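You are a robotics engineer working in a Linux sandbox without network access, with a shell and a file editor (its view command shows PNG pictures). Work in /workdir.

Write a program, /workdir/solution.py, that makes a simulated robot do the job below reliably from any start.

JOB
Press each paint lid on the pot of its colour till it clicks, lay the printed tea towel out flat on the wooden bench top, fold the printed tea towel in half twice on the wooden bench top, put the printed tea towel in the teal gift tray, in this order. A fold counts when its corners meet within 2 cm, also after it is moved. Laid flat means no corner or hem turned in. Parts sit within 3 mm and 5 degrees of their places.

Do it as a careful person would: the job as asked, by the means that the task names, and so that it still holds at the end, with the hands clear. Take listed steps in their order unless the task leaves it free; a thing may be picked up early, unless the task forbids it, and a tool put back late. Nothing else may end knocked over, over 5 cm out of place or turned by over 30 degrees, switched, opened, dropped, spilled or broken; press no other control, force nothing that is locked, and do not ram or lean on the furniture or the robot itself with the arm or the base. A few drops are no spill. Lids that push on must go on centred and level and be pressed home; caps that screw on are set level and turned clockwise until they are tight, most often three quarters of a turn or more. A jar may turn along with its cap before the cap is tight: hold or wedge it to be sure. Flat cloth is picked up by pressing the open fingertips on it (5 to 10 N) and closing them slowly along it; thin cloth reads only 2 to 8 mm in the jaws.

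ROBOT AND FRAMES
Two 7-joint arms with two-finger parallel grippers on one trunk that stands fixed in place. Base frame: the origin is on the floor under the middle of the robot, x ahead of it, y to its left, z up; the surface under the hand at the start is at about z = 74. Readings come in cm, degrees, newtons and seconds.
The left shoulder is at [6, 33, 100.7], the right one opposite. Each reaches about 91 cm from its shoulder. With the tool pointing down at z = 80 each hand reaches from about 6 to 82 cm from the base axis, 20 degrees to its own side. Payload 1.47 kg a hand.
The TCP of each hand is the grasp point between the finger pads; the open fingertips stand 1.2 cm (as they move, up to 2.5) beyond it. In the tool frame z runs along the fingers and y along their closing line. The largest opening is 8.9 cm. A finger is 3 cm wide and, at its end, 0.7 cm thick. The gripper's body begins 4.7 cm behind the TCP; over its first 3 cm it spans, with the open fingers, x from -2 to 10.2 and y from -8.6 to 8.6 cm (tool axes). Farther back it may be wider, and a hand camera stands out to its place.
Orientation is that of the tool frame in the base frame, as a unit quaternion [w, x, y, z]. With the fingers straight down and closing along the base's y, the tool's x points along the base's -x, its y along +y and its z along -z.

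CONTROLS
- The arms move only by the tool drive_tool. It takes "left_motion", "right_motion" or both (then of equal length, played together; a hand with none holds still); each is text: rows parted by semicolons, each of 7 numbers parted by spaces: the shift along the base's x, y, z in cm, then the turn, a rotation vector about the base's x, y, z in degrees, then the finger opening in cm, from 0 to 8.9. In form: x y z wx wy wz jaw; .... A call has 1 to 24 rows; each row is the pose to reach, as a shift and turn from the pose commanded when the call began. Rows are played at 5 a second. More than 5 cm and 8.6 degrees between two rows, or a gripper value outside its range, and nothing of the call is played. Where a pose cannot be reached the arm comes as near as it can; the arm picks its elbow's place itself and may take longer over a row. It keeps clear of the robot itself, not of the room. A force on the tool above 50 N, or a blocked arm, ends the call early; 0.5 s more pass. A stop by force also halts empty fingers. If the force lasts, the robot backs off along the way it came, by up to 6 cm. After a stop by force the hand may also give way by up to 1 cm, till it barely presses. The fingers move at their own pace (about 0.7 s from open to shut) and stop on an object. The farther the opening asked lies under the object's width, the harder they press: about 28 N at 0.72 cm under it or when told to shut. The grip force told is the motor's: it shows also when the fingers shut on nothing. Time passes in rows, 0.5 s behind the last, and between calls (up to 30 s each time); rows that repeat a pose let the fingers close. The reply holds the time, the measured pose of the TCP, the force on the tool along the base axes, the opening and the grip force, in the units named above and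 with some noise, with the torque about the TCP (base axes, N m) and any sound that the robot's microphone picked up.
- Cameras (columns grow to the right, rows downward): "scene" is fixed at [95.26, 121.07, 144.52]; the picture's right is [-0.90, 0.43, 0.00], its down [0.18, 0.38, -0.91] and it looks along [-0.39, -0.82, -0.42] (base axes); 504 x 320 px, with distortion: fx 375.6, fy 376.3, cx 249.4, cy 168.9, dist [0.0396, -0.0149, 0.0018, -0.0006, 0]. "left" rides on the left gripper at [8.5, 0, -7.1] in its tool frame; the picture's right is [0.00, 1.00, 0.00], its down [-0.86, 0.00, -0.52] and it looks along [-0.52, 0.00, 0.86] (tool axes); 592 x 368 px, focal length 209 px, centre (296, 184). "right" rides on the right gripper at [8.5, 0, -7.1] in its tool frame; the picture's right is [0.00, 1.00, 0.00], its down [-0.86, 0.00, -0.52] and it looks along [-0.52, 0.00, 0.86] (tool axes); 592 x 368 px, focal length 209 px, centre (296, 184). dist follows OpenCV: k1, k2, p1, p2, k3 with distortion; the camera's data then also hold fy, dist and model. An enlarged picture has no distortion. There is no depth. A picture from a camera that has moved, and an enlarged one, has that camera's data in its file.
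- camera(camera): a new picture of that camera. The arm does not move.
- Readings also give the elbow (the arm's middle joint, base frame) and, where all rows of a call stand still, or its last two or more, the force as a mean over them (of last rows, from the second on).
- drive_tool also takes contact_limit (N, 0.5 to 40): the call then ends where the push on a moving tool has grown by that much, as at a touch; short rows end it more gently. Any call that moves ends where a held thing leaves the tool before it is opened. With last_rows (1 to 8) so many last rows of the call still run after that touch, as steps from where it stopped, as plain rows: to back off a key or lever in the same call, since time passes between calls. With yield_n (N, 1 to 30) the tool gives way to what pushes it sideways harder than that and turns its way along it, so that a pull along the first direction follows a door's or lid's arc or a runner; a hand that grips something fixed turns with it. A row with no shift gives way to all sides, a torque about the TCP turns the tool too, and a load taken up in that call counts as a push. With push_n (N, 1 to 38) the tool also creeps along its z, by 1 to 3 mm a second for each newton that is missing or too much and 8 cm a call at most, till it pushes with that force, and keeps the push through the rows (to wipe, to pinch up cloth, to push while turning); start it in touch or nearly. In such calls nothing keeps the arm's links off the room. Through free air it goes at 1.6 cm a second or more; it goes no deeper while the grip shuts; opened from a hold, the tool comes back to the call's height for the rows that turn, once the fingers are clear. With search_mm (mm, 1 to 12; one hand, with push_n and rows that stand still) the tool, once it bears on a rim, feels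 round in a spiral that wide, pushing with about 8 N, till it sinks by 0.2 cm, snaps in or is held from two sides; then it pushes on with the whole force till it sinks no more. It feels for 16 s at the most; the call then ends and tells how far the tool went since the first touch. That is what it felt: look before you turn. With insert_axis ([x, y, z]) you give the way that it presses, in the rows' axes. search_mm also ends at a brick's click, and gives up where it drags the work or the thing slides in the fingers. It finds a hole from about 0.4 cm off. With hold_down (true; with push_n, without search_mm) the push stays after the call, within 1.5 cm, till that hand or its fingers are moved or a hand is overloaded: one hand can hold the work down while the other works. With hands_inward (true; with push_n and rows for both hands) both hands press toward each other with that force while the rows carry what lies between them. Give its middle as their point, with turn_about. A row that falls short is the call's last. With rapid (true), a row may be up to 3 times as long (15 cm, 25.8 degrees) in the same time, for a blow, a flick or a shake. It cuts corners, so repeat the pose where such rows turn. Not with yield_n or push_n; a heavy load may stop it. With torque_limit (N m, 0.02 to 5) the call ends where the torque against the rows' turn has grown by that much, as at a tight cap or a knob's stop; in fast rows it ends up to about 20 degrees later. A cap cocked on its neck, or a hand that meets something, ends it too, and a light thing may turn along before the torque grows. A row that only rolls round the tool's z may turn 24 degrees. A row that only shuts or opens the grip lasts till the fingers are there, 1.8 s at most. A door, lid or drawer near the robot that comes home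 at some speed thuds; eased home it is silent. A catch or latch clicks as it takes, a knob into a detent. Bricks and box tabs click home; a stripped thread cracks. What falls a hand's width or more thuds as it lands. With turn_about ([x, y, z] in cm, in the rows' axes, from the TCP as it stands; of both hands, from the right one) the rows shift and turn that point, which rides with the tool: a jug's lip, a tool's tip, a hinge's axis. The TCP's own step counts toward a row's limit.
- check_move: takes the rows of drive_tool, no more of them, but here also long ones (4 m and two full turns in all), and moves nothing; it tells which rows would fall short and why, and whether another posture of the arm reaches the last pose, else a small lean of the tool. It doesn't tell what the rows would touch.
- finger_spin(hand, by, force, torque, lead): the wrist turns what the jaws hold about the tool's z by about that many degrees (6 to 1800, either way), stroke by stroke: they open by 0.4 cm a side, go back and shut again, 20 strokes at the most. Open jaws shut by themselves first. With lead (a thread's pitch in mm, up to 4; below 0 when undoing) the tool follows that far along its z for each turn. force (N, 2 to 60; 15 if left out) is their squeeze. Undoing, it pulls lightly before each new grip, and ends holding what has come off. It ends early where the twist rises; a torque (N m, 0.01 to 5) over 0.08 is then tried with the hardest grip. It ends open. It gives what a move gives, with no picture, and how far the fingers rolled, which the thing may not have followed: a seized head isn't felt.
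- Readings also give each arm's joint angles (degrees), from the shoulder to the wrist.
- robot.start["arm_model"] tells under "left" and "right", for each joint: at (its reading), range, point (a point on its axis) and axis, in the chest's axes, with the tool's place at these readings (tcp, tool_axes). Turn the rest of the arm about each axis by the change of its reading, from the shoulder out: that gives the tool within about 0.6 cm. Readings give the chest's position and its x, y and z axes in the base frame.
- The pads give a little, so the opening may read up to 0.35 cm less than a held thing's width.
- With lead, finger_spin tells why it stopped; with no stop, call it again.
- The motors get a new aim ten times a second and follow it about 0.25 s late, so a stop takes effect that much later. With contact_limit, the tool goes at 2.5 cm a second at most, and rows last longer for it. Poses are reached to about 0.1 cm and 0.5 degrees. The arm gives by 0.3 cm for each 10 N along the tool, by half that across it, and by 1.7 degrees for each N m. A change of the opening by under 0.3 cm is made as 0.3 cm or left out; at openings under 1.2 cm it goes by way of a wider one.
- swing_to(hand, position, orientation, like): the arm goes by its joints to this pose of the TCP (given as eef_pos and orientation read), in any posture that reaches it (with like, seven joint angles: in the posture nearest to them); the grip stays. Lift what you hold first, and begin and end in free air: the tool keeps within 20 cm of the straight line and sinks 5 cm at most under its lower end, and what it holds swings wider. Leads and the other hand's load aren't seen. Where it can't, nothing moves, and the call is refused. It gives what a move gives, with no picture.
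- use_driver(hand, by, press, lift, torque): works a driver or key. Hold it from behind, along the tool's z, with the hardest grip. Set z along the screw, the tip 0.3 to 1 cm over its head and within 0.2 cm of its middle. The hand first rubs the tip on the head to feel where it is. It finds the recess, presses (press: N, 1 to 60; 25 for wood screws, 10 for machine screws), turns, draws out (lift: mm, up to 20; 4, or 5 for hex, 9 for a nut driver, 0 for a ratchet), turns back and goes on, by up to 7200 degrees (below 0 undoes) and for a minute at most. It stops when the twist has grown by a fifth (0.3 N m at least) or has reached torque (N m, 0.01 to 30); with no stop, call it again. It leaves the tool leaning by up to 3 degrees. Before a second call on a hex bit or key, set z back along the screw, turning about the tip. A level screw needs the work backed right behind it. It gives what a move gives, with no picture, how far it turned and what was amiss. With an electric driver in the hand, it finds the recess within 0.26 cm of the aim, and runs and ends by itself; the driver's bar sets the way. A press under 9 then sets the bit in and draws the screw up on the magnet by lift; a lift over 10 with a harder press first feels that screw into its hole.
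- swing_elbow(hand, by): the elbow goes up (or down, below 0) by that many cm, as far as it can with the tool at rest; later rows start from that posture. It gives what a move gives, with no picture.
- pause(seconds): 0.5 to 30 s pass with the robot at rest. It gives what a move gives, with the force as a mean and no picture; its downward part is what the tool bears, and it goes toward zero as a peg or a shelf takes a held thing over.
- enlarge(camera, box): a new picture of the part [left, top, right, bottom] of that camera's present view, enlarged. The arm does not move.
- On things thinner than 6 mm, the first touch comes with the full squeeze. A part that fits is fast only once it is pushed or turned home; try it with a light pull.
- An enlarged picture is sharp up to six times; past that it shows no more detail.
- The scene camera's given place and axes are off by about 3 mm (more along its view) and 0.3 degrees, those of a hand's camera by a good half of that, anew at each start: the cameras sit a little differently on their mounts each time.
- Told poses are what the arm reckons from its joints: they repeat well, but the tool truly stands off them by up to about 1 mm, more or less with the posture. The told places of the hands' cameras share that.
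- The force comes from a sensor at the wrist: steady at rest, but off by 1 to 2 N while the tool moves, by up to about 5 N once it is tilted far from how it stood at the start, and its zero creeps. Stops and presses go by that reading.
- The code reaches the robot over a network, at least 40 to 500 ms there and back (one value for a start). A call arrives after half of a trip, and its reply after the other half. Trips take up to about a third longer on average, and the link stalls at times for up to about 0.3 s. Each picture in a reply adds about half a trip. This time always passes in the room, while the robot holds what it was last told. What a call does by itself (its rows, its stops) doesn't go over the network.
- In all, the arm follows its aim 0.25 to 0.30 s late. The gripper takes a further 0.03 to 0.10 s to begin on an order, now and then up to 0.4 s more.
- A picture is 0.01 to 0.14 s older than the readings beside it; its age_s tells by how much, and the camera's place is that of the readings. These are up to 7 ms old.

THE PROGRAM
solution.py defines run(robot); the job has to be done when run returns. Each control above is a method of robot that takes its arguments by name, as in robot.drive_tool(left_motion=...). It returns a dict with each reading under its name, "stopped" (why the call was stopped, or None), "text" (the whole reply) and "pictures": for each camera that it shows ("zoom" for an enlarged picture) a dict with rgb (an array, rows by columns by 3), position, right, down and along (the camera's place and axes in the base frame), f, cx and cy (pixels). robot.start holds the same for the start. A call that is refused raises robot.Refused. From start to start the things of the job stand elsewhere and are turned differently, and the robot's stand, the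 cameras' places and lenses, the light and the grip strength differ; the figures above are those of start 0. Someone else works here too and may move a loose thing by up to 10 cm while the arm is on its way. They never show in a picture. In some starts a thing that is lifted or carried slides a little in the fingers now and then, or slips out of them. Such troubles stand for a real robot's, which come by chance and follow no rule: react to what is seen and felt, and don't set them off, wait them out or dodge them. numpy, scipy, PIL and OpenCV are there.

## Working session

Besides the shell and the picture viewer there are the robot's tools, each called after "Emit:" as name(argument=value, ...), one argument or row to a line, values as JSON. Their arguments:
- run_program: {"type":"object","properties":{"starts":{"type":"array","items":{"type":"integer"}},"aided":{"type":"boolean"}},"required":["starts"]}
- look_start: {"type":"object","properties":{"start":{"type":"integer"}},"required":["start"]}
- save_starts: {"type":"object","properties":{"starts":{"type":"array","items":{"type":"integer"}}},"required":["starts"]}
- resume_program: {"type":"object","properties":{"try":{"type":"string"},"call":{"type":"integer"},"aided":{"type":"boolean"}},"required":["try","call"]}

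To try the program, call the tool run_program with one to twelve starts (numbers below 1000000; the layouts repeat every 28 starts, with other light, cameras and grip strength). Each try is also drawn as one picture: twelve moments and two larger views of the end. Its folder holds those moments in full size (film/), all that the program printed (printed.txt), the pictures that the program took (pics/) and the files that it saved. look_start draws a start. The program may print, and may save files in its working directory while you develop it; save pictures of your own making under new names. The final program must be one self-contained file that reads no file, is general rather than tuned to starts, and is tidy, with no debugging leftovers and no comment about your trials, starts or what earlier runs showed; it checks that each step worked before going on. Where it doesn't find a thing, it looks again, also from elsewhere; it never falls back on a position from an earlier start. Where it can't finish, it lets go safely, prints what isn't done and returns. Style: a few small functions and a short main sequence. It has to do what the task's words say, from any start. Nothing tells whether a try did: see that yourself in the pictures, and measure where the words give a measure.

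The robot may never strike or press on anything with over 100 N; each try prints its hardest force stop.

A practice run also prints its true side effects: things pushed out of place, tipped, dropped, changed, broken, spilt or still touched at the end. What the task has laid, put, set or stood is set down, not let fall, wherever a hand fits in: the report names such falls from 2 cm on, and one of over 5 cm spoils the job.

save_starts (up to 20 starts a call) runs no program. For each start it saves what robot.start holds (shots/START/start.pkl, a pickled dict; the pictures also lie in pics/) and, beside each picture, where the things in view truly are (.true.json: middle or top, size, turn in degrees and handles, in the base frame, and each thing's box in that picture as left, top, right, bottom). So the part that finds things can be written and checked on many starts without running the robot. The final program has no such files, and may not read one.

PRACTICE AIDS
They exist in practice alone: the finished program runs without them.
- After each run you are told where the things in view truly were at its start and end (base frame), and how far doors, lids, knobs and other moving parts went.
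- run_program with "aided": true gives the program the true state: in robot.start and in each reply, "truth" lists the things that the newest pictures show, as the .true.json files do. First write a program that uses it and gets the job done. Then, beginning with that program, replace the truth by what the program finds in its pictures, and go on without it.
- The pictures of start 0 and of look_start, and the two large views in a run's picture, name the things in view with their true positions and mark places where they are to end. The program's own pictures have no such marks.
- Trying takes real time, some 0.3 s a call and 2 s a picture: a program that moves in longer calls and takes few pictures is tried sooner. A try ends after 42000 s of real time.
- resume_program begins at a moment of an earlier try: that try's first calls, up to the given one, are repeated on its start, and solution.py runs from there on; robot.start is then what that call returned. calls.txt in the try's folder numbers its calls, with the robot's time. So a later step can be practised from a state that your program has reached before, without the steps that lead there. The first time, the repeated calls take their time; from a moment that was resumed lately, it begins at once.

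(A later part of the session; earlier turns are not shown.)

```bash
cd /workdir; cat src/cloth.py
```

```text
X, Y = np.eye(2)
FACING = {"left": 270.0, "right": 90.0}
CROSSWISE = {"left": 180.0, "right": 90.0}
BITES, GAP, HEM, INSET, LAYER, FINGER = (3.0, 3.4, 3.8), 1.2, 2.1, 1.5, 0.13, 0.7
LET_FALL = (1.3, 0, 0), (2, 0, 0), (2.7, 0, 0.1), (3.4, 0, 0.3), (3.4, 0, 0.8), (3.4, 0, 2), (3.4, 0, 3.2)
PAT_DOWN = (1.3, 0, 0), (2.3, 0, 0.5), (3.4, 0, 0.9), (3.4, 0, 0.9), (2.4, 1, 0.8), (1.4, 2, 0.2), (1.4, 2, 0), (1.4, 2, 1), (1.4, 2, 5.5)
LET_SINK = (1.3, 0, 0), (2.5, 0, 0), (4, 0, 0.3), (4, 0, 2), (4, 0, 4.5)
Bite = collections.namedtuple("Bite", "xy out yaw")
Pile = collections.namedtuple("Pile", "thickness level depth gap force")
Edge = collections.namedtuple("Edge", "way pile insets yaws")
SINGLE, DOUBLE, FOURFOLD = Pile(LAYER, 0.4, 3.0, GAP, 6), Pile(0.22, 1.1, 3.2, GAP, 9.5), Pile(0.43, 1.3, 5.3, 1.5, 12)
LOOSE_EDGES = [Edge(way, SINGLE, (inset, 2.5), (270, yaw)) for way, yaw in ((90, 90), (22, 270)) for inset in (2.5, 4.5)]
NEAR_EDGE = Edge(90, SINGLE, (INSET, INSET), (270, 90))
LEFT_EDGE = Edge(0, DOUBLE, (INSET, 2.8), (270, 270))
LAST_FOLD = Edge(0, FOURFOLD, (2.6, 2.6), (270, 270))


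def way_of(ends):
    """The way from an edge's right end, which is given last, to its left one."""
    return unit(ends[0] - ends[1])


def raised(p, by):
    return p + vec(0, 0, by, 0, 0, 0)


def level_reach(hand, p, limit=63.8):
    """The pose, leaning as far as it takes to reach it, but so that both fingertips stay on one level."""
    way = toward(p[3]) * np.sign(toward(p[3]) @ (p[:2] - SHOULDER[hand][:2]))
    p = p.copy()
    for _ in range(15):
        if stretch(hand, p) > limit and way @ unit(p[:2] - SHOULDER[hand][:2]) > 0.3:
            p += vec(0, 0, 0.04, 0, *(2 * way))
    return reachable(hand, p, limit + 0.4)


def levelled(poses, limit=63.8):
    """The poses within reach; a right hand that stands before the left one leans along with it, so that the wrists keep apart."""
    leaning = {h: level_reach(h, p, limit) for h, p in poses.items()}
    if len(poses) == 2 and poses["left"][0] > poses["right"][0] + 8:
        leaning["right"] = level_reach("right", poses["right"] + leaning["left"] - poses["left"], limit)
    return leaning


def abreast(middle, height, span, yaws=FACING, across=Y):
    """Poses for both hands; across points from the right one to the left one."""
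    return {h: reachable(h, pose(middle + SIDE[h] * across * span / 2, TOP + height, yaws[h] + heading(across) - 90)) for h in HANDS}


def over(hand, xy, height, yaw=180.0):
    return {hand: reachable(hand, pose(xy, TOP + height, yaw))}


def apart(bot):
    return norm(bot.pose("left")[:3] - bot.pose("right")[:3])


def carry(bot, *stations, **options):
    """Takes the hands through the stations and makes sure that they got there."""
    stopped = bot.follow({h: [s[h] for s in stations] for h in stations[0]}, **options)["stopped"]
    if stopped or bot.misses(stations[-1]):
        raise Setback(stopped or "a hand fell short")


class Bench:
    """The bench's near edge, the tray, and the middle of the free lane to the right of it."""

    def __init__(self, bot):
        self.bot = bot
        for xy in ((48, 25), (40, 40), (55, 30), (45, 15)):
            self.post = over("left", xy, 42)
            carry(bot, self.post, jaw=OPEN)
            pic = bot.look("left")
            if self.find_tray(pic):
                break
        else:
            raise Setback("the tray is not to be seen")
        self.post = over("left", (48, max(25, self.tray[1] + 2)), 42)
        self.lane = np.clip(0, self.tray[1] - 45, self.tray[1] - 39)
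        scene = Scene(pic, TOP, ((10, self.lane - 5), (60, self.lane + 22)))
        self.edge = np.median(scene.xy[np.argmax(ndi.binary_opening(scene.wood, iterations=3) | scene.cloth, 0), 0, 0])
        self.area = vec(self.edge, self.lane - 27), vec(self.edge + 76, self.tray[1] + 24)

    def find_tray(self, *pics):
        """The tray is what shows teal both on the level of its rim and on that of its foot."""
        levels = [(Scene(pic, TOP), Scene(pic, TOP + TRAY_HEIGHT)) for pic in pics]
        teal = ndi.binary_opening(np.any([foot.teal & rim.teal for foot, rim in levels], 0), iterations=2)
        if not teal.any():
            return False
        middle, size, angle = cv2.minAreaRect(np.float32(levels[0][0].xy[largest(ndi.binary_dilation(teal, iterations=20), teal) & teal]))
        log("TRAYSEEN", vec(*middle), vec(*size), angle, TRUTH.get("towel tray", {}).get("top"), TRUTH.get("towel tray", {}).get("yaw"))
        if abs(np.sort(size) - TRAY_SIZE).max() > 2.5:
            return False
        self.tray, self.tray_way = vec(*middle), toward(nearest_turn(angle + 90 * (size[1] > size[0]), 90, 180))
        return True

    def free(self, xy, margin):
        """Whether these places keep that far from the bench's edge and the tray's walls."""
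        beyond_wall = (abs((xy - self.tray) @ np.array([right_of(self.tray_way), self.tray_way]).T) - TRAY_SIZE / 2).max(-1)
        return (abs(beyond_wall) > margin) & (xy > self.area[0] + margin - (2.5, 0)).all(-1)

    def has_room(self, bite, opening):
        middle, half = bite.xy + bite.out * opening / 2, toward(bite.yaw + 90) * (opening / 2 + 0.3)
        return self.free(np.linspace(middle - half, middle + half), 1.9).all()

    def see(self, hand, around=None, radius=9, height=0.2, plain=0.0):
        if around is None:
            return Scene(self.bot.look(hand), TOP + height, self.area)
        return Scene(self.bot.look(hand), TOP + height, (np.maximum(around - radius, self.area[0]), around + radius), 0.1 if radius < 15 else 0.2, plain)

    def overview(self):
        carry(self.bot, self.post | over("right", (self.edge + 27, self.lane - 6.5), 38, 90), jaw=OPEN)
        log("JOINTS", *[self.bot.state[h + "_joint angles"] for h in HANDS])
        for h in HANDS:
            self.bot.relax(h)
        self.find_tray(self.bot.look("left"))
        return self.see("right")

    def close_view(self, xy):
        carry(self.bot, over("left", self.bot.pose("left")[:2] + 12 * Y, 22, self.bot.pose("left")[3]))
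        carry(self.bot, self.post | over("right", xy + 3 * X, 22), jaw=OPEN)
        self.find_tray(self.bot.look("left"))
        scene = self.see("right", height=0.5)
        log("FOLDED", vec(*cv2.minAreaRect(np.float32(scene.points()))[1]), scene.area(), TW())
        return scene

    def tray_view(self):
        carry(self.bot, over("right", self.bot.pose("right")[:2] - 8 * Y, 16, self.bot.pose("right")[3]))
        carry(self.bot, over("left", self.tray, 26, 90) | over("right", (self.edge + 20, self.tray[1] - 45), 24), jaw=OPEN)
        scene = Scene(self.bot.look("left"), TOP + 0.9, (self.tray - 18, self.tray + 18), 0.1)
        log("INTRAY", self.tray, vec(*cv2.minAreaRect(np.float32(scene.points()))[0]), vec(*cv2.minAreaRect(np.float32(scene.points()))[1]), scene.area(), TW())
        return scene

    def ends_below(self, guesses, side, height, radius=9):
        """Each hand's close view of its end of an edge."""
        return np.array([self.see(h, guesses[i], radius, height, 0.01).ends(way_of(guesses), side)[i] for i, h in enumerate(HANDS)])


def above(bites, height):
    return levelled({h: pose(bite.xy, TOP + height, bite.yaw) for h, bite in bites.items()})


def finger_loads(bot, hand, unloaded, spread):
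    """The sum of the forces on the two fingertips, and by how much the outer one bears more."""
    force, torque = np.split(bot.wrench(hand) - unloaded, 2)
    torque = 100 * torque - np.cross(TIP * pointing(bot.pose(hand)), force)
    return force[2], 2 * torque[:2] @ right_of(spread) / max(spread @ spread, 1)


def stroke(bot, bites, jaws, thickness, base, force, heights=(8, 3.5, 1.5), balanced=False):
    """One fingertip holds the cloth down at the bite, while the other one, farther out and that much lower, goes through these openings."""
    def touching(h, jaw):
        slope = drops[h] / (max(jaw, 0 if jaws[-1] else 3) + FINGER)
        height = bases[h] + drops[h] - slope * (jaw + FINGER) / 2
        return pose(bites[h].xy + bites[h].out * jaw / 2, TOP + height, bites[h].yaw, -bites[h].out * np.degrees(slope))

    def at(jaw):
        return {h: advance(touching(h, jaw) + leans[h], TIP - tip_length(jaw)) for h in bites}

    bases, drops = dict.fromkeys(bites, base + 0.05), {h: 1.2 * thickness * norm(bite.out) for h, bite in bites.items()}
    hardest = {h: max((raised(touching(h, jaw), 2) for jaw in jaws), key=lambda p: stretch(h, p)) for h in bites}
    leans = {h: p - hardest[h] for h, p in levelled(hardest).items()}
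    carry(bot, *({h: reachable(h, raised(p, z), 64.2) for h, p in at(jaws[0]).items()} for z in heights), jaw=jaws[0])
    unloaded, now = {h: bot.wrench(h) for h in bites}, at(jaws[0])
    carry(bot, now, step=0.4)
    for _ in range(8):
        loads = {h: finger_loads(bot, h, unloaded[h], bite.out * (jaws[0] + FINGER)) for h, bite in bites.items()}
        log("LOAD", *[vec(*loads[h], drops[h], bases[h]) for h in bites])
        if all(press - balanced * abs(excess) > 0.6 * force for press, excess in loads.values()):
            break
        for h, (press, excess) in loads.items():
            tilt = -0.09 * np.clip(excess / press, -1, 1) if balanced and press > 3 else 0
            drops[h] += tilt
            bases[h] += np.clip((press - force) / 20, -force / 25, 0.6) - tilt / 2
        bot.play({h: [[*motion(now[h], p), jaws[0]]] for h, p in at(jaws[0]).items()})
        now = at(jaws[0])
    log("PRESS")
    if max(loads.values())[0] > 35:
        raise Setback("the fingers stand on something")
    bot.play({h: [[*motion(now[h], at(jaw)[h]), jaw] for jaw in jaws] for h in bites})
    if balanced:
        log("AFTER", *[vec(*finger_loads(bot, h, unloaded[h], bite.out * (jaws[-1] + FINGER))) for h, bite in bites.items()])


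def pinch(bot, bench, bites, opening, thickness, base=0.0, force=7):
    """Ploughs the cloth up against the inner fingertip and lifts it. Returns whether the fingers hold any."""
    if not all(bench.has_room(bite, opening) for bite in bites.values()):
        raise Setback("no room for the fingers")
    stroke(bot, bites, (*np.arange(opening, 1.3, -0.5), 0), thickness, base, force)
    bot.follow({h: [p] for h, p in above(bites, 2.7 + thickness).items()}, step=1.5)
    return all(0.15 < bot.width(h) < 2.5 for h in bites)


def release(bot, outs, steps):
    """Opens outward only, so that the hem between the fingers falls that way; steps give opening, advance and rise."""
    rows = {}
    for h, out in outs.items():
        way, back = rotation(bot.pose(h)).apply([[0, 1, 0], [0, 0, -1]])
        way, back = way * np.sign(way[:2] @ out), back if back[0] < 0 else vec(0, 0, 1)
        rows[h] = [[*(way * jaw / 2 + vec(*out, 0) * ahead + back * max(rise, -way[2] * jaw)), 0, 0, 0, jaw] for jaw, ahead, rise in steps]
    bot.play(rows)


def grip_spots(bench, scene, hand):
    points = scene.xy[ndi.distance_transform_edt(scene.cloth) * scene.cell > 2.6]
    return points[bench.free(points, 5.2) & (abs(norm(points - SHOULDER[hand][:2]) - 49) < 29) & (SIDE[hand] * (points[:, 1] - bench.lane) > -20)]


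def take_anywhere(bot, bench, scene, hand, away_from):
    """Pinches the top layer as far from that point as the hand can."""
    spots = grip_spots(bench, scene, hand)
    if not len(spots):
        raise Setback("the towel is out of reach")
    spot = spots[np.argmax(norm(spots - away_from))]
    yaw = heading(spot - SHOULDER[hand][:2]) + 180
    if stretch(hand, pose(spot, TOP + 3)) < 63.8:
        yaw = nearest_turn(heading(spot - away_from) + 90, 180, 180)
    out = toward(nearest_turn(yaw + 90, heading(spot - scene.points().mean(0)), 180))
    for opening, *touch in ((4.0, 0, 0.3, 7), (6.0, 0.25, 0, 12)):
        if pinch(bot, bench, {hand: Bite(spot - out * opening / 2, out, yaw)}, opening, *touch):
            return
    raise Setback("the fingers did not get the towel")


def take_corner(bot, bench, hand, corner, depth, yaw):
    bite = Bite(corner.xy + corner.short * INSET + corner.long * depth, -corner.long, nearest_turn(heading(corner.short), yaw, 180))
    held = bench.has_room(bite, depth + GAP) and pinch(bot, bench, {hand: bite}, depth + GAP, LAYER)
    zoom(bot, [hand], "corner")
    return held


def drop_end(bot, hand):
    carry(bot, over(hand, bot.pose(hand), 2.5, bot.pose(hand)[3]), step=3)
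    bot.play({hand: [[0, 0, rise, 0, 0, 0, 3.5] for rise in (0, 3, 7)]})


def fetch(bot, bench):
    """The left hand brings the towel into the lane. Returns the right hand's view of it and where it was let go."""
    for offset in (8, -12, 24):
        carry(bot, over("left", bench.tray + (15, offset), 30, 270) | over("right", (bench.edge + 22, bench.lane - 32), 30, 90))
        scene = bench.see("left", height=2)
        if len(grip_spots(bench, scene, "left")):
            break
    take_anywhere(bot, bench, scene, "left", scene.points().mean(0) + (10, 10))
    end = vec(bench.edge + 50, bench.lane + 22)
    carry(bot, over("left", bot.pose("left")[:2] - (4, 4), 36), over("left", (bench.edge + 5, bench.lane + 2), 46))
    carry(bot, over("left", end, 8), step=3.5)
    drop_end(bot, "left")
    carry(bot, bench.post | over("right", (bench.edge + 20, bench.lane + 3), 23, 90), jaw=OPEN)
    bot.relax("right")
    scene = bench.see("right")
    log("FETCHED", TW())
    return scene, end


def trail(bot, bench, scene, away_from):
    """The right hand drags the towel up over the bench's edge, so that a corner comes last. Returns how far it went."""
    start, end = vec(bench.edge - 5, min(bench.lane + 10, 0)), vec(bench.edge + 57, bench.lane - 13)
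    take_anywhere(bot, bench, scene, "right", away_from)
    carry(bot, over("right", bot.pose("right"), 15), over("right", (bench.edge + 13, bench.lane), 50), over("right", start, 58))
    carry(bot, over("right", start, 44), over("right", (start + end) / 2, 20), over("right", end, 8), over("right", end - (17, 9), 17), step=4.2)
    bot.relax("right")
    return start, end


def take_tip(bot, bench, start, end):
    """The left hand takes the trailing corner, if that is far enough from the right one. Returns how far."""
    for depth in BITES:
        carry(bot, over("left", start + (17, 0), 23, 270), jaw=OPEN)
        scene = bench.see("left", start + (17, -7), 22)
        if scene.area() < 10:
            return 0
        tip = scene.farthest(start - end)
        inward = unit(scene.points()[norm(scene.points() - tip) < 8].mean(0) - tip)
        seen = [c for c in scene.corners() if norm(c.xy - tip) < 4]
        log("TIP", depth, norm(tip - end), [(np.round(c.xy, 1).tolist(), round(c.flaw, 2)) for c in scene.corners(1)], bot.width("right"), DIST(bot.pose("right")), DIST(vec(*tip, TOP)))
        if norm(tip - end) < 42:
            return 0
        if take_corner(bot, bench, "left", seen[0] if seen else Corner(tip - right_of(inward) * INSET, inward, right_of(inward), 1), depth, 240):
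            return norm(tip - end)
    return 0


def take_diagonal(bot, bench, scene):
< truncated lines 287-342 >
...[1] < 4:
        span += 2.5 if span < 27 else 1.2
        carry(bot, abreast(middle, 27, span, yaws))
    log("NOTE U%.1f/%.1f/%.2f" % (span, slack - bot.force("left")[1], bot.state["left_ft_torque"][2] - twist))
    return min(span, limit, SHORT - 2 * INSET), bot.state["left_ft_torque"][2] - twist


class Hold:
    """The way both hands hold an edge of the towel, and where they have to be for any other place of it."""

    def __init__(self, edge, ends, deeper=0.0):
        self.edge, self.ends, self.depth = edge, ends, edge.pile.depth + deeper
        self.length = norm(ends[0] - ends[1])
        self.bites = self.bites_for(ends.mean(0), way_of(ends), -1)
        self.opening = self.depth + edge.pile.gap

    def bites_for(self, middle, across, side):
        """Side is 1 or -1 for an edge that lies facing to the right or left of its way, and 0 for one that the towel hangs from."""
        out, turn = side * right_of(across), nearest_turn(heading(across), self.edge.way) - 90
        return {h: Bite(middle - out * self.depth + SIDE[h] * across * (self.length / 2 - inset), out, yaw + turn)
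                for h, inset, yaw in zip(HANDS, self.edge.insets, self.edge.yaws)}

    def poses(self, middle, across, side, height):
        return {h: reachable(h, pose(bite.xy, TOP + height, bite.yaw), 62.2) for h, bite in self.bites_for(middle, across, side).items()}

    def lifted(self, back, height, flat=1):
        across = way_of(self.ends)
        return self.poses(self.ends.mean(0) + right_of(across) * back, across, -flat, height)

    def possible(self, bench):
        return (way_of(self.ends) @ toward(self.edge.way) > 0.85 and 15.5 < norm(self.bites["left"].xy - self.bites["right"].xy) < SHORT
                and all(bench.has_room(bite, self.opening) and 22.5 < norm(bite.xy - SHOULDER[h][:2]) < 77 for h, bite in self.bites.items()))


def close_on(bot, bench, hold):
    """Returns whether all layers came up with the fingers."""
    pile, far = hold.edge.pile, np.argmax(hold.ends[:, 0])
    stroke(bot, hold.bites, (*np.arange(hold.opening, 1.3, -0.5), 0), pile.thickness, 0, pile.force, (5.5, 3, 1.5), pile is FOURFOLD)
    log("SHUT", *map(bot.width, HANDS), TW())
    with contextlib.suppress(Setback):
        if pile is SINGLE:
            carry(bot, above(hold.bites, 2.8), step=1.5)
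        elif pile is DOUBLE:
            carry(bot, hold.lifted(0, 2.5), hold.lifted(7, 6.5, 0.4), step=2)
            if bench.see(HANDS[far], hold.ends[far], 12).cover(hold.ends[far] - 2 * X, 4) > 0.06:
                return False
        else:
            carry(bot, hold.lifted(0, 3), hold.lifted(0, 9), step=3)
        return min(map(bot.width, HANDS)) > max(0.15, 0.7 * pile.thickness)
    return False


def take_edge(bot, bench, scene, edge):
    """Lifts all layers of the edge by its two ends."""
    hold = Hold(edge, scene.ends(scene.axis(toward(edge.way))))
    for deeper in (0, 0.4, 0.8):
        carry(bot, above({h: bite._replace(xy=bite.xy + (hold.depth - 1.2) * bite.out) for h, bite in hold.bites.items()}, 10), jaw=OPEN)
        hold = Hold(edge, bench.ends_below(hold.ends, -1, edge.pile.level), deeper)
        log("ENDS", round(edge.pile.thickness / 0.11), deeper, *hold.ends, TW())
        if not hold.possible(bench):
            raise Setback("the edge is out of shape")
        held = close_on(bot, bench, hold)
        zoom(bot, HANDS[:1], "edge")
        log("HELD", held, *[bot.width(h) for h in HANDS], *[bot.pose(h)[:3] for h in HANDS], TW())
        if held:
            return hold
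        carry(bot, hold.lifted(-0.3, 2), hold.lifted(-0.5, 0.3 + edge.pile.thickness), step=1.5)
        release(bot, {h: bite.out for h, bite in hold.bites.items()}, LET_FALL)
    raise Setback("the fingers did not get the whole edge")


def set_down(bot, goal, out):
    carry(bot, *({h: p + vec(*(-back * out), rise, 0, 0, 0) for h, p in goal.items()} for back, rise in ((2, 3), (0, 1.2), (0, 0.4), (0, 0))), step=2.5)


def comb_out(bot, bench, yaws, span):
    """Hangs the towel in front of the bench, draws it up over the edge and lays it down at full length."""
    length, tail = LONG - HEM, vec(max(bench.edge + 4, 27), bench.lane)
    too_far = norm(tail + (LONG, span / 2) - SHOULDER["left"][:2]) - 80
    tail[1] += np.clip(too_far, 0, 2)
    way = toward(np.clip(1.5 * (too_far - 4), 0, 4.5))
    grip = span, yaws, -right_of(way)
    front, end = tail - way * (tail[0] - bench.edge + 5), tail + way * length
    carry(bot, abreast(front + (15, 2), 30, span - 1, {h: (bot.pose(h)[3] + yaws[h]) / 2 for h in HANDS}), abreast(front, LONG + 2, *grip))
    carry(bot, *(abreast(xy, z, *grip) for xy, z in ((front, LONG - 10), (front + 31 * way, 7), (end - 6 * way, 4))), step=3.8)
    set_down(bot, {h: p - vec(*(2.7 * way), 0, 0, 0, 0) for h, p in abreast(end + 2.7 * way, 0.85, *grip).items()}, way)
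    release(bot, dict.fromkeys(HANDS, way), PAT_DOWN)
    log("COMBED", tail, TW())


def loose_edge(bench, scene):
    """A short edge that the hands can take, with an end that the print shows to be a corner."""
    for edge in LOOSE_EDGES if scene.area() > 0.62 * LONG * SHORT else ():
        across = scene.axis(toward(edge.way))
        ends = scene.ends(across)
        known = any(norm(c.xy - end) < 3 and abs(c.short @ across) > 0.8 for c in scene.corners(0.6) for end in ends)
        if known and Hold(edge, ends).possible(bench):
            return edge


def spread(bot, bench, scene, edge):
    """Combs the towel out by this loose edge, or else by a short edge that is first found in the heap."""
    if edge:
        take_edge(bot, bench, scene, edge)
        yaws = dict(zip(HANDS, edge.yaws))
        comb_out(bot, bench, yaws, pull_taut(bot, bench, yaws, SHORT - sum(edge.insets))[0])
    else:
        take_ear(bot, bench, take_diagonal(bot, bench, scene))
        span, twist = pull_taut(bot, bench, CROSSWISE, SHORT - 2)
        comb_out(bot, bench, FACING | {"left": 90 if twist < 0 and span > 25 else 270}, span)


def flatten(bot, bench):
    passes = 0
    for turn in range(14):
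        scene = bench.overview()
        edge = passes < 3 and loose_edge(bench, scene)
        log("VIEW_flat", turn, scene.lies_flat(), edge and edge.way, scene.cloth.sum() * 0.04 / 1680, TW(), [(np.round(c.xy, 1).tolist(), round(c.flaw, 2)) for c in scene.corners(1)])
        if passes and scene.lies_flat() and Hold(NEAR_EDGE, scene.ends(scene.axis(Y))).possible(bench):
            return scene
        LATE(bot)
        passes = passes + 1 if edge else 0
        try:
            spread(bot, bench, scene, edge)
        except Setback as trouble:
            log("SETBACK", trouble, [f.name for f in _tb.extract_tb(trouble.__traceback__)][1:])
            let_go(bot, bench)
            passes *= 3
    raise Setback("the towel does not lie flat")


def turn_over(bot, bench, scene, edge, low, high, arc):
    """Lifts the edge toward the opposite one, whose middle is first drawn within these bounds. Returns the hold and the ends of the lower half."""
    ends = scene.ends(scene.axis(toward(edge.way)), 1)
    across, hold = way_of(ends), take_edge(bot, bench, scene, edge)
    ends += ends.mean(0).clip(low, high) - ends.mean(0)
    carry(bot, *(hold.poses(ends.mean(0) - right_of(across) * back, across, side, height) for back, height, side in arc), step=2.8)
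    ends = bench.ends_below(ends, 1, edge.pile.level, 8.5)
    log("TAILS", *ends, norm(ends[0] - ends[1]) - hold.length, TW())
    if abs(norm(ends[0] - ends[1]) - hold.length) > 3:
        raise Setback("the lower half is out of shape")
    return hold, ends


def lay_on(bot, bench, hold, ends, goal):
    """Sets the ends of the held edge down at the goal, which moves along with the ends of the lower half if they slide ahead."""
    for last in (False, False, True):
        across, slid = way_of(goal), np.zeros(2)
        set_down(bot, hold.poses(goal.mean(0), across, 1, 0.9), right_of(across))
        with contextlib.suppress(Setback):
            slid = ((bench.ends_below(ends, 1, SINGLE.level, 6) - ends) @ right_of(across)).clip(0, 2.5)
        log("SLID", slid, TW())
        if last or max(slid) < 0.7:
            return goal.mean(0), across
        ends, goal = (points + np.outer(slid, right_of(across)) for points in (ends, goal))


def fold_along(bot, bench, scene):
    """Turns the near half over onto the far one."""
    arc = (29, 26, 0), (22, 20.5, 0), (14, 13, 0)
    hold, ends = turn_over(bot, bench, scene, NEAR_EDGE, None, (max(bench.edge + 28, 55), bench.tray[1] - 40), arc)
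    across = way_of(ends)
    goal = ends + np.outer(V["beyond1"], right_of(across)) - V["aside1"] * across
    carry(bot, hold.poses(goal.mean(0) - 6 * right_of(across), way_of(goal), 1, 7), step=2.8)
    middle, across = lay_on(bot, bench, hold, ends, goal)
    log("DOWN", *[bot.pose(h)[:3] for h in HANDS], TW())
    release(bot, dict.fromkeys(HANDS, right_of(across)), PAT_DOWN)
    carry(bot, hold.poses(middle, across, 1, 10))
    log("CORNERS 0", *ends, TW())
    GROSS()
    return bench.close_view(middle - X * LONG / 4)


def fold_across(bot, bench, scene):
    """Turns the left half over onto the right one, corners on corners, and smooths its edge outward."""
    arc = (25, 13, 0), (16, 12, 0), (10, 9, 0.4), (6, 7, 0.7)
    hold, ends = turn_over(bot, bench, scene, LEFT_EDGE, (0, min(-14, bench.tray[1] - 38)), None, arc)
    across = way_of(ends)
    out = right_of(across)
    middle = ends[0] + (V["along2"] - hold.length / 2) * across + V["beyond2"] * out
    set_down(bot, hold.poses(middle, across, 1, 0.9), out)
    zoom(bot, HANDS[:1], "down")
    log("DOWN", *[bot.pose(h)[:3] for h in HANDS], TW())
    release(bot, dict.fromkeys(HANDS, out), LET_FALL)
    log("LOOSE", TW())
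    stroke(bot, hold.bites_for(middle - 2.8 * out, across, 1), np.arange(1.3, 6, 0.5), -0.12, 0.55, 3.5, (4, 1.5))
    bot.play({h: [[0, 0, rise, 0, 0, 0, 6.2] for rise in (1, 3)] for h in HANDS})
    carry(bot, hold.poses(middle, across, 1, 6), hold.poses(middle, across, 1, 10))
    return bench.close_view(middle + Y * SHORT / 4)


def put_in_tray(bot, bench, scene):
    """Lifts the folded towel by its last fold and lowers it into the tray with its open side first."""
    hold, across = take_edge(bot, bench, scene, LAST_FOLD), bench.tray_way
    start, angle, far = hold.ends.mean(0), heading(way_of(hold.ends)), right_of(across)
    along = (scene.points() - scene.ends(scene.axis(X)).mean(0)) @ toward(angle)
    middle = bench.tray - (np.percentile(along, (1, 99)).mean() + 0.4) * across
    way = (0, 0.05, 13), (0.1, 0.3, 17), (0.5, 0.7, 18), (1, 1, 18)
    carry(bot, *(hold.poses(start + (middle + 2.3 * far - start) * gone, toward(angle + (heading(across) - angle) * turned), -1, height)
                 for gone, turned, height in way), step=3.5)
    bot.look("left"); log("HUNG", bot.width("left"), bot.width("right"), bot.force("left"), bot.force("right"), TW())
    landing = (2.3, 15), (3.7, 14.2), (1.1, 12.4), (-0.4, 10.4), (-4.4, 6.4), (-7.4, 3.4), (-8.7, 1.7), (-8.8, 1.25)
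    carry(bot, *(hold.poses(middle + ahead * far, across, -1, height) for ahead, height in landing), step=1.2)
    log("LANDED", TW())
    release(bot, dict.fromkeys(HANDS, -far), LET_SINK)
    carry(bot, hold.poses(middle - 8.8 * far, across, -1, 9))
    return bench.tray_view()


def corner_below(bot, bench, hand, guess, ways, level, yaw):
    """The outline's corner as it is seen from straight above."""
    carry(bot, over(hand, guess + 7 * toward(yaw), 8, yaw), jaw=OPEN)
    corner = bench.see(hand, guess, 7, level + 0.4, 0.01).corner(*ways, guess)
    log("OUTLINE", corner, *ways, TW())
    return corner


def pile_heights(bot, hand, spots, level, yaw):
    """The heights at which the shut fingertips come to rest on these spots. The arm gives outward as it presses, which is made up for."""
    now, heights = pose(spots[0], TOP + level + 1.6, yaw), []
    carry(bot, {hand: raised(now, 3)}, {hand: now}, jaw=0)
    for xy in spots:
        pressed = pose(xy - 0.2 * unit(xy - SHOULDER[hand][:2]), TOP + level - 0.05, yaw)
        path = *(pose(place, TOP + level + z, yaw) for place, z in ((now, 1.6), (xy, 1.6), (xy, 0.7))), pressed, pressed
        bot.play({hand: [[*motion(now, p), 0] for p in path]})
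        now = pressed
        heights.append(bot.pose(hand)[2] - TOP - level)
    bot.play({hand: [[0, 0, rise, 0, 0, 0, 0] for rise in (1.5, 5)]})
    return np.array(heights)


def corner_gap(bot, bench, hand, scene, ways, level):
    """How far apart the four corners lie: the outline shows the outermost ones, and the pile gets thinner where the innermost one ends."""
    yaws = [nearest_turn(heading(way) + 90, 135, 180) for way in ways]
    corner, inner = corner_below(bot, bench, hand, scene.corner(*ways), ways, level, yaws[0]), []
    if not bench.free(corner, 1.0):
        return np.inf
    for (out, side), yaw in zip((ways, ways[::-1]), yaws):
        spots = [xy for xy in corner - 1.8 * side + np.outer(vec(-4.5, *np.arange(-2.6, -0.5, 0.4)) + FINGER, out) if bench.free(xy, 1.9)]
        full, *heights = pile_heights(bot, hand, [corner - 5 * out - 5.5 * side, *spots], level, yaw)
        log("PROBES", out, round(full, 3), np.round(heights, 3).tolist(), TW())
        inner.append(corner @ out - 2.8 + 0.4 * np.argmax([*(np.array(heights[1:]) < heights[0] - 0.055), True]))
    spread = np.array(ways) @ corner_below(bot, bench, hand, corner, ways, level, yaws[1]) - inner
    log("GAUGE", spread, norm(spread), TW())
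    return norm(spread)


def let_go(bot, bench):
    """Lays down in the lane whatever the hands still hold, and lifts them clear."""
    for h in HANDS:
        bot.relax(h)
    holding = [h for h in HANDS if bot.jaw[h] == 0 and bot.width(h) > 0.08]
    if holding and max(bot.pose(h)[2] for h in holding) > TOP + 8:
        middle = np.mean([bot.pose(h)[:2] for h in HANDS], 0)
        spread = {h: (bot.pose(h)[:2] - middle) * min(1, 45 / apart(bot)) for h in HANDS}
        bot.follow({h: [reachable(h, pose(vec(bench.edge + ahead, bench.lane + 3) + spread[h], TOP + height, bot.pose(h)[3]))
                        for ahead, height in ((16, 42), (36, 25), (36, 5))] for h in HANDS})
    bot.fingers(HANDS, 4)
    for h in sorted(HANDS, key=lambda h: -bot.pose(h)[0]):
        clear = raised(bot.pose(h), max(0, TOP + 14 - bot.pose(h)[2]))
        bot.go(h, *(reachable(h, clear + vec(0, SIDE[h] * aside, 0, 0, 0, 0)) for aside in (0, 10)))


def pack_towel(bot, bench, scene=None):
    scene = scene or flatten(bot, bench)
    finish(bot, bench, fold_along(bot, bench, scene))


def finish(bot, bench, scene):
    scene = fold_across(bot, bench, scene)
    log("JUDGE", TW())
    hem = scene.axis(X)
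    corner_gap(bot, bench, "right", scene, (right_of(hem), hem), 0)
    log("JUDGED", TW())
    GROSS2()
    scene = put_in_tray(bot, bench, scene)
    hem = scene.axis(Y)
    corner_gap(bot, bench, "left", scene, (right_of(hem), hem), 0.4)
    log("FINAL", TW())
```

```bash
cd /workdir; sed -n 284,345p src/cloth.py
```

```text
def take_diagonal(bot, bench, scene):
    """Returns a span that the hands can spread to."""
    scene, end = (scene, scene.points().mean(0) + (-4, 4)) if len(grip_spots(bench, scene, "right")) else fetch(bot, bench)
    for _ in range(4):
        start, end = trail(bot, bench, scene, end)
        length = take_tip(bot, bench, start, end)
        if length:
            return min(length - 2.5, 44)
        carry(bot, bench.post | over("right", end - (10, 0), 6), jaw={"left": OPEN})
        drop_end(bot, "right")
        scene = bench.overview()
    raise Setback("no two opposite corners found")


def lay_diagonal(bot, bench, span):
    """Laid down by its diagonal the towel shows its other corners. The right hand lets go."""
    near = vec(max(bench.edge + 6, 29), bench.lane + 20 - span / 2)
    carry(bot, abreast(near + (20, 0), 39, span, CROSSWISE), abreast(near + (36, 0), 37, span, CROSSWISE))
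    carry(bot, *(abreast(near + (x, 0), z, span, CROSSWISE) for x, z in ((20, 20), (6, 7), (0, 4.5))), step=4)
    bot.play({"right": [[0, 0, rise, 0, 0, 0, 3.5] for rise in (0, 3, 7)]})


def find_ear(bot, bench):
    """The corner next to the one in the left hand, if it lies open."""
    hold = bot.pose("left")[:2]
    carry(bot, over("right", hold + (24, -19), 24, 90), jaw=OPEN)
    scene = bench.see("right", hold + (28, -12), 22)
    points = scene.points()
    ear = points[np.argmax(points @ toward(25) - 3 * (norm(points - hold) - SHORT).clip(0))]
    short = unit(hold - ear)
    log("EARS", ear, norm(hold - ear), [(np.round(c.xy, 1).tolist(), round(c.flaw, 2), round(heading(c.short) - heading(short))) for c in scene.corners(1)], DIST(bot.pose("left")), DIST(vec(*ear, TOP)))
    seen = [c for c in scene.corners() if norm(c.xy - ear) < 6 and c.short @ short > 0.6]
    if norm(ear - hold) > 23 - 2 * bool(seen):
        return seen[0] if seen else Corner(ear, -right_of(short), short, 1)


def take_ear(bot, bench, span):
    """The right hand changes from the diagonal to the short edge."""
    for again in (False, True):
        if again:
            take_anywhere(bot, bench, bench.see("right"), "right", bot.pose("left")[:2])
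        lay_diagonal(bot, bench, max(apart(bot), span - 3) if again else span)
        for depth in BITES:
            ear = find_ear(bot, bench)
            if not ear:
                break
            if take_corner(bot, bench, "right", ear, depth, 160):
                return
    raise Setback("the fingers did not get the corner")


def pull_taut(bot, bench, yaws, limit):
    """Returns the span at which the held edge is taut, and how it twists the left hand."""
    middle, span = vec(bench.edge + 14, bench.lane + 2), np.clip(apart(bot), 23, 26)
    carry(bot, abreast(middle, 27, span, yaws))
    slack, twist = bot.force("left")[1], bot.state["left_ft_torque"][2]
    while span < limit and slack - bot.force("left")[1] < 4:
        span += 2.5 if span < 27 else 1.2
        carry(bot, abreast(middle, 27, span, yaws))
    log("NOTE U%.1f/%.1f/%.2f" % (span, slack - bot.force("left")[1], bot.state["left_ft_torque"][2] - twist))
```

```bash
cd /workdir; cat src/base.py src/geom.py src/dev.py src/devcloth.py src/e30.py
```

```text
import collections
import contextlib
import itertools

import cv2
import numpy as np
from scipy import ndimage as ndi
from scipy.spatial.transform import Rotation as Rot

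HANDS = ("left", "right")
OTHER = {"left": "right", "right": "left"}
SIDE = {"left": 1.0, "right": -1.0}
SHOULDER = {"left": np.array([6.0, 33.0, 100.7]), "right": np.array([6.0, -33.0, 100.7])}
OPEN = 8.9
TOP = 74.0
TIP = 2.45
STRAIGHT = 23.0
DOWN = Rot.from_matrix(np.diag([-1.0, 1.0, -1.0]))


def vec(*a):
    return np.array(a, float)


def norm(v):
    return np.linalg.norm(v, axis=-1)


def unit(v):
    return v / max(norm(v), 1e-9)


def heading(v):
    return np.degrees(np.arctan2(v[1], v[0]))


def toward(angle):
    return vec(np.cos(np.radians(angle)), np.sin(np.radians(angle)))


def right_of(v):
    return vec(v[1], -v[0])


def nearest_turn(angle, near, period=360):
    return near + (angle - near + period / 2) % period - period / 2


def tip_length(jaw):
    """How far the fingertips stand beyond the TCP at this opening."""
    return np.sqrt(5.5 ** 2 - (jaw / 2 - 0.9) ** 2) - 3.0


def pose(xy, z, yaw=180.0, lean=(0.0, 0.0)):
    """Fingertip place, turn about the tool and the lean of the fingers (degrees toward base x and y)."""
    return vec(xy[0], xy[1], z, yaw, lean[0], lean[1])


def rotation(p):
    return Rot.from_rotvec([p[5], -p[4], 0], degrees=True) * Rot.from_euler("z", p[3], degrees=True) * DOWN


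def pointing(p):
    tilt = np.radians(norm(p[4:]))
    return vec(*(unit(p[4:]) * np.sin(tilt)), -np.cos(tilt))


def advance(p, distance):
    return p + vec(*(distance * pointing(p)), 0, 0, 0)


def tcp(p):
    return advance(p, -TIP)[:3]


def stretch(hand, p):
    """Distance from shoulder to wrist; the straight arm spans 64.9 cm."""
    z = pointing(p)
    v = p[:3] - (24.7 + TIP) * z - SHOULDER[hand]
    return np.hypot(v @ z, norm(v - (v @ z) * z) - 7.6)


def reachable(hand, p, limit=62.5):
    """The pose, leaning toward or away from the shoulder as far as it takes to reach it."""
    p = p.copy()
    out = p[:2] - SHOULDER[hand][:2]
    p[4:] -= unit(out) * max(0, 19 - norm(out) - 0.5 * (p[2] - TOP)) / 0.3
    for _ in range(40):
        if stretch(hand, p) > limit:
            p[4:] += 2 * unit(out)
    return p


def motion(a, b):
    """Shift of the TCP and rotation vector that lead from one pose to another."""
    return vec(*(tcp(b) - tcp(a)), *(rotation(b) * rotation(a).inv()).as_rotvec(degrees=True))


def subdivided(paths, step, turn):
    """The hands' paths in equally many short steps."""
    dense = {h: path[:1] for h, path in paths.items()}
    for legs in zip(*(zip(path, path[1:]) for path in paths.values())):
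        n = int(max(max(norm(b[:3] - a[:3]) / step, norm(tcp(b) - tcp(a)) / 4.7, norm(b[3:] - a[3:]) / turn) for a, b in legs)) + 1
        while max(norm(motion(p, p + (b - a) / n)[3:]) for a, b in legs for p in (a, b - (b - a) / n)) > turn + 0.4:
            n += 1
        for h, (a, b) in zip(paths, legs):
            dense[h] += list(np.linspace(a, b, n + 1)[1:])
    return dense


class Setback(Exception):
    """A step did not work; the scene has to be looked at again."""


class Bot:
    def __init__(self, robot):
        self.robot = robot
        self.state = robot.start
        self.gains = {h: white_balance(robot.start["pictures"][h]) for h in HANDS}
        self.jaw = {h: min(OPEN, robot.start[h + "_width"]) if robot.start[h + "_finger_force"] < 3 else 0.0 for h in HANDS}

    def pose(self, h):
        w, x, y, z = self.state[h + "_orientation"]
        turn = Rot.from_quat([x, y, z, w])
        z = turn.apply([0, 0, 1])
        lean = unit(z[:2]) * np.degrees(np.arccos(np.clip(-z[2], -1, 1)))
        ahead = (Rot.from_rotvec([lean[1], -lean[0], 0], degrees=True).inv() * turn).apply([-1, 0, 0])
        tip = vec(*self.state[h + "_eef_pos"]) + TIP * z
        wound = 180 + SIDE[h] * self.state[h + "_joint angles"][6] + heading(tip - SHOULDER[h])
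        return pose(tip, tip[2], nearest_turn(heading(ahead), wound), lean)

    def force(self, h):
        return vec(*self.state[h + "_wrist_force"])

    def wrench(self, h):
        return vec(*self.force(h), *self.state[h + "_ft_torque"])

    def width(self, h):
        return self.state[h + "_width"]

    def heard(self, *sounds):
        return any(s in line for line in self.state["text"].splitlines() if line.startswith("heard") for s in sounds)

    def play(self, rows, **options):
        text = {h + "_motion": "; ".join(" ".join("%.3f" % v for v in r) for r in rs) for h, rs in rows.items()}
        self.state = self.robot.drive_tool(**text, **options)
        self.jaw.update({h: rs[-1][6] for h, rs in rows.items()})
        return self.state

    def follow(self, paths, jaw=None, step=4.5, turn=8.0, **options):
        """Moves the hands together through their lists of poses, and goes on where an elbow was only late in making way."""
        ahead = subdivided({h: [self.pose(h), *path] for h, path in paths.items()}, step, turn)
        jaws = self.jaw | (jaw if isinstance(jaw, dict) else {} if jaw is None else dict.fromkeys(paths, jaw))
        delays = 0
        while len(next(iter(ahead.values()))) > 1:
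            if self.play({h: [[*motion(ps[0], p), jaws[h]] for p in ps[1:25]] for h, ps in ahead.items()}, **options)["stopped"]:
                break
            if not self.misses({h: ps[:25][-1] for h, ps in ahead.items()}):
                ahead = {h: ps[24:] for h, ps in ahead.items()}
            elif "would meet" in self.state["text"] and delays < 3:
                for h in ahead if "robot's body" in self.state["text"] else ():
                    self.lift_elbow(h)
                done = np.argmin(sum(norm(np.array(ps[:-1][:24])[:, :3] - self.pose(h)[:3]) for h, ps in ahead.items()))
                ahead = subdivided({h: [self.pose(h), *ps[done + 1:]] for h, ps in ahead.items()}, step, turn)
                delays += 1
            else:
                break
        return self.state

    def misses(self, poses):
        return any(norm(self.pose(h)[:3] - p[:3]) > 2.5 for h, p in poses.items())

    def go(self, h, *poses, **kw):
        return self.follow({h: poses}, **kw)

    def settle(self, h, goal):
        for _ in range(4):
            if norm(self.pose(h)[:2] - goal[:2]) > 0.04:
                self.go(h, goal)

    def shift(self, h, by, **kw):
        return self.go(h, self.pose(h) + vec(*by, 0, 0, 0), **kw)

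    def fingers(self, hands, *jaws, **options):
        return self.play({h: [[0, 0, 0, 0, 0, 0, j] for j in jaws] for h in hands}, **options)

    def relax(self, h):
        """Brings the elbow up; in free air also back, if it has bent through the straight posture or wound round the shoulder."""
        joints = vec(*self.state[h + "_joint angles"])
        like = joints + max(0, STRAIGHT - joints[3]) * vec(0, -1.1, 0, 2, 0, -0.9, 0)
        turn = heading(self.pose(h)[:2] - SHOULDER[h][:2])
        wrist = SIDE[h] * (self.pose(h)[3] - 180 - turn)
        if abs(joints[2]) > 100 or abs(wrist - joints[6]) > 30:
            like[[0, 1, 2, 4, 6]] = -SIDE[h] * turn, like[1] * np.cos(np.radians(joints[2])), 0, 0, wrist
        with contextlib.suppress(self.robot.Refused):
            if any(like != joints) and self.pose(h)[2] > TOP + 7:
                log("RELAX", h, joints)
                self.state = self.robot.swing_to(hand=h, position=self.state[h + "_eef_pos"], orientation=self.state[h + "_orientation"], like=like.tolist())
        self.lift_elbow(h)

    def lift_elbow(self, h):
        with contextlib.suppress(self.robot.Refused):
            self.state = self.robot.swing_elbow(hand=h, by=15)

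    def look(self, cam, box=None):
        if box is None:
            pic = self.robot.camera(camera=cam)["pictures"][cam]
        else:
            pic = self.robot.enlarge(camera=cam, box=list(box))["pictures"]["zoom"]
        return pic | {"rgb": np.uint8(np.minimum(pic["rgb"] * self.gains.get(cam, 1.0), 255))}


def project(pic, points):
    d = np.asarray(points, float) - pic["position"]
    depth = np.maximum(d @ pic["along"], 1e-3)
    return np.stack([pic["cx"] + pic["f"] * (d @ pic["right"]) / depth,
                     pic["cy"] + pic["f"] * (d @ pic["down"]) / depth], -1) - 0.5


def locate(pic, pixels, z):
    """Where the rays of these pixels meet the level plane at height z."""
    px = np.asarray(pixels, float) + 0.5
    ray = (pic["along"] + (px[..., :1] - pic["cx"]) / pic["f"] * pic["right"]
           + (px[..., 1:] - pic["cy"]) / pic["f"] * pic["down"])
    return pic["position"] + ray * (z - pic["position"][2]) / np.minimum(ray[..., 2:], -1e-3)


def sample(image, pixels):
    px = np.float32(pixels)
    return cv2.remap(image, px[..., 0], px[..., 1], cv2.INTER_LINEAR)


def lab(rgb):
    return cv2.cvtColor(np.float32(rgb) / 255, cv2.COLOR_RGB2Lab)


class Plan:
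    """A picture redrawn as seen from above on the level z; rows run along x, columns along y."""

    def __init__(self, pic, z, low, high, cell):
        self.low, self.cell = np.asarray(low, float), cell
        x, y = np.meshgrid(*(np.arange(a, b, cell) for a, b in zip(low, high)), indexing="ij")
        self.xy = np.dstack([x, y])
        px = project(pic, np.dstack([x, y, np.full(x.shape, z)]))
        self.rgb = sample(np.float32(pic["rgb"]), px)
        self.seen = sample(np.ones(pic["rgb"].shape[:2], np.float32), px) > 0.99

    def around(self, image, radius):
        """The image's values at this distance from each cell, in 16 directions."""
        shifts = [toward(a) * radius / self.cell for a in np.arange(16) * 22.5]
        return np.array([cv2.warpAffine(image, np.float32([[1, 0, -v], [0, 1, -u]]), image.shape[1::-1]) for u, v in shifts])

    def peaks(self, score, least, apart):
        """Cells where the score peaks, the best one last."""
        top = (score == ndi.maximum_filter(score, int(2 * apart / self.cell))) & (score > least)
        return sorted(zip(*np.nonzero(top)), key=lambda i: score[i])


def white_balance(pic):
    """Gains that give the bench top, which fills most of the picture, its usual colour."""
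    plan = Plan(pic, TOP, (35, -50), (85, 25), 0.5)
    wood = plan.rgb[plan.seen & (plan.rgb[..., 0] > np.maximum(plan.rgb[..., 1], 70))] + 5
    gains = vec(1.26, 1, 0.84) / np.median(wood / wood[:, 1:2], 0) if len(wood) else np.ones(3)
    return gains / gains.min()


def maximise(score, guess, spread, rounds=12, count=300):
    """Cross-entropy search; score rates a whole array of candidates at once."""
    random = np.random.default_rng(0)
    best, cover = np.asarray(guess, float), np.diag(np.square(spread, dtype=float))
    for _ in range(rounds):
        tries = np.vstack([best, random.multivariate_normal(best, cover, count)])
        elite = tries[np.argsort(-score(tries))[:count // 8]]
        cover = 0.3 * cover + 0.7 * np.cov(elite.T)
        best = elite[0]
    return best


import os as _os, time as _time, json as _json, traceback as _tb
try:
    START = int(_os.getcwd().split("start")[-1].split("_")[0])
except ValueError:
    START = -1
TRUTH = {}
CAP = [3400]


def log(*a):
    a = [np.round(x, 2).tolist() if isinstance(x, (np.ndarray, float, np.floating)) else x for x in a]
    if START < 0:
        print(*a)
        return
    with open("log.txt", "a") as f:
        print(*a, file=f)


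class Spy:
    """Logs every call."""
    def __init__(self, robot):
        self._r = robot
        self.start = robot.start
        self.n = 0
        self.k = 0
        self.t0 = _time.time()
        TRUTH.update({t["name"]: t for t in robot.start.get("truth", [])})
        self.Refused = robot.Refused

    def __getattr__(self, name):
        f = getattr(self._r, name)

        def call(**kw):
            if _time.time() - self.t0 > CAP[0]:
                raise TimeoutError("cap")
            try:
                rep = f(**kw)
            except Exception as e:
                log("EXC", name, kw, repr(e))
                raise
            self.n += 1
            TRUTH.update({t["name"]: t for t in rep.get("truth", [])})
            head = "#%d [%.0f]" % (self.n, _time.time() - self.t0)
            if name in ("camera", "enlarge"):
                tw = {t["name"]: t for t in rep.get("truth", [])}.get("printed tea towel", {})
                log(head, "PIC", self.k, *kw.values(), tw.get("own_corners", ""), tw.get("lies_open", ""), tw.get("top_z", ""))
                if "truth" in rep:
                    _json.dump(rep["truth"], open("truth%03d.json" % self.k, "w"))
                self.k += 1
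            elif "time_s" in rep:
                b = Bot.__new__(Bot); b.state = rep
                hs = [h for h in HANDS if h + "_motion" in kw or kw.get("hand") == h]
                known = ("eef_pos", "orientation", "wrist_force", "ft_torque", "width", "finger_force", "joint angles", "elbow", "mean force", "joints allow")
                extra = [l for l in rep["text"].split("\n") if not l.startswith(("chest", "time_s", "stopped")) and not any(k in l.split(":")[0] for k in known)]
                log(head, "t=%.1f" % rep["time_s"], "" if name == "drive_tool" else name,
                    *["%s n=%d %s F%s w%.2f j7=%d |" % (h[0], kw.get(h + "_motion", "").count(";") + 1, np.round(b.pose(h), 2).tolist(), b.force(h).tolist(), b.width(h), rep[h + "_joint angles"][6]) for h in hs],
                    {k: v for k, v in kw.items() if "motion" not in k} or "", (rep["stopped"] or "")[:160], extra or "")
            return rep
        return call


def resumed(robot, folder):
    """A bot for a resumed try, with the white balance of that try's first pictures."""
    pics = {}
    for h in HANDS:
        p = _json.load(open("/workdir/runs/%s/pics/000_%s.json" % (folder, h)))
        pics[h] = {k: np.array(v, float) if k in ("position", "right", "down", "along") else v for k, v in p.items()}
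        pics[h]["rgb"] = cv2.imread("/workdir/runs/%s/pics/000_%s.png" % (folder, h))[:, :, ::-1].copy()
    spy = Spy(robot)
    spy.start = dict(robot.start, pictures=pics)
    return Bot(spy)


V = {"beyond1": (-0.4, 0.4), "beyond2": 0.5, "along2": 0.35, "aside1": 0.5}


def TW():
    t = TRUTH.get("printed tea towel", {})
    if "own_corners" not in t:
        return ""
    c = np.array(t["own_corners"])
    return "TW " + " ".join("(%.1f %.1f %.1f)" % (p[0], p[1], p[2] - 74) for p in c) + " xy %.1f xyz %.1f open %s top %.1f" % (
        norm((c[:, None] - c)[..., :2]).max(), norm(c[:, None] - c).max(), t.get("lies_open"), t["top_z"] - 74)


def DIST(p):
    return norm(np.array(TRUTH.get("printed tea towel", {}).get("own_corners", [[0, 0, 0]])) - p[:3]).round(1)


def zoom(bot, hands, tag):
    for h in hands:
        bot.look(h, (166, 130, 426, 292))
    log("Z_" + tag, *[bot.width(h) for h in hands])


def GOOD_ENOUGH(turn):
    return turn >= 3 and TRUTH.get("printed tea towel", {}).get("lies_open", 0) >= 0.93


def LATE(bot):
    if _time.time() - getattr(bot.robot, "t0", 1e18) > CAP[0] - 1100:
        raise TimeoutError("late")


def GROSS():
    c = np.array(TRUTH.get("printed tea towel", {}).get("own_corners", np.zeros((4, 3))))[:, :2]
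    c = c[np.argsort(-c[:, 1])]
    if max(norm(c[0] - c[1]), norm(c[2] - c[3])) > 3.5:
        raise Setback("gross fold 1")


def GROSS2():
    c = np.array(TRUTH.get("printed tea towel", {}).get("own_corners", np.zeros((4, 3))))[:, :2]
    if norm(c[:, None] - c).max() > 3.2:
        raise Setback("gross fold 2")


def main(robot):
    CAP[0] = 6300
    bot = Bot(Spy(robot))
    bench = Bench(bot)
    log("BENCH", bench.edge, bench.lane, TRUTH["wooden bench top"]["top"][0] - 40)
    log("LIDS", shut_pots(bot), _time.time() - bot.robot.t0)
    for attempt in range(8):
        log("CHECK attempt", attempt)
        try:
            pack_towel(bot, bench)
        except Setback as trouble:
            log("SETBACK", trouble, [f.name for f in _tb.extract_tb(trouble.__traceback__)][2:])
            let_go(bot, bench)


def run(robot):
    try:
        main(robot)
    except Exception:
        log(_tb.format_exc())
```

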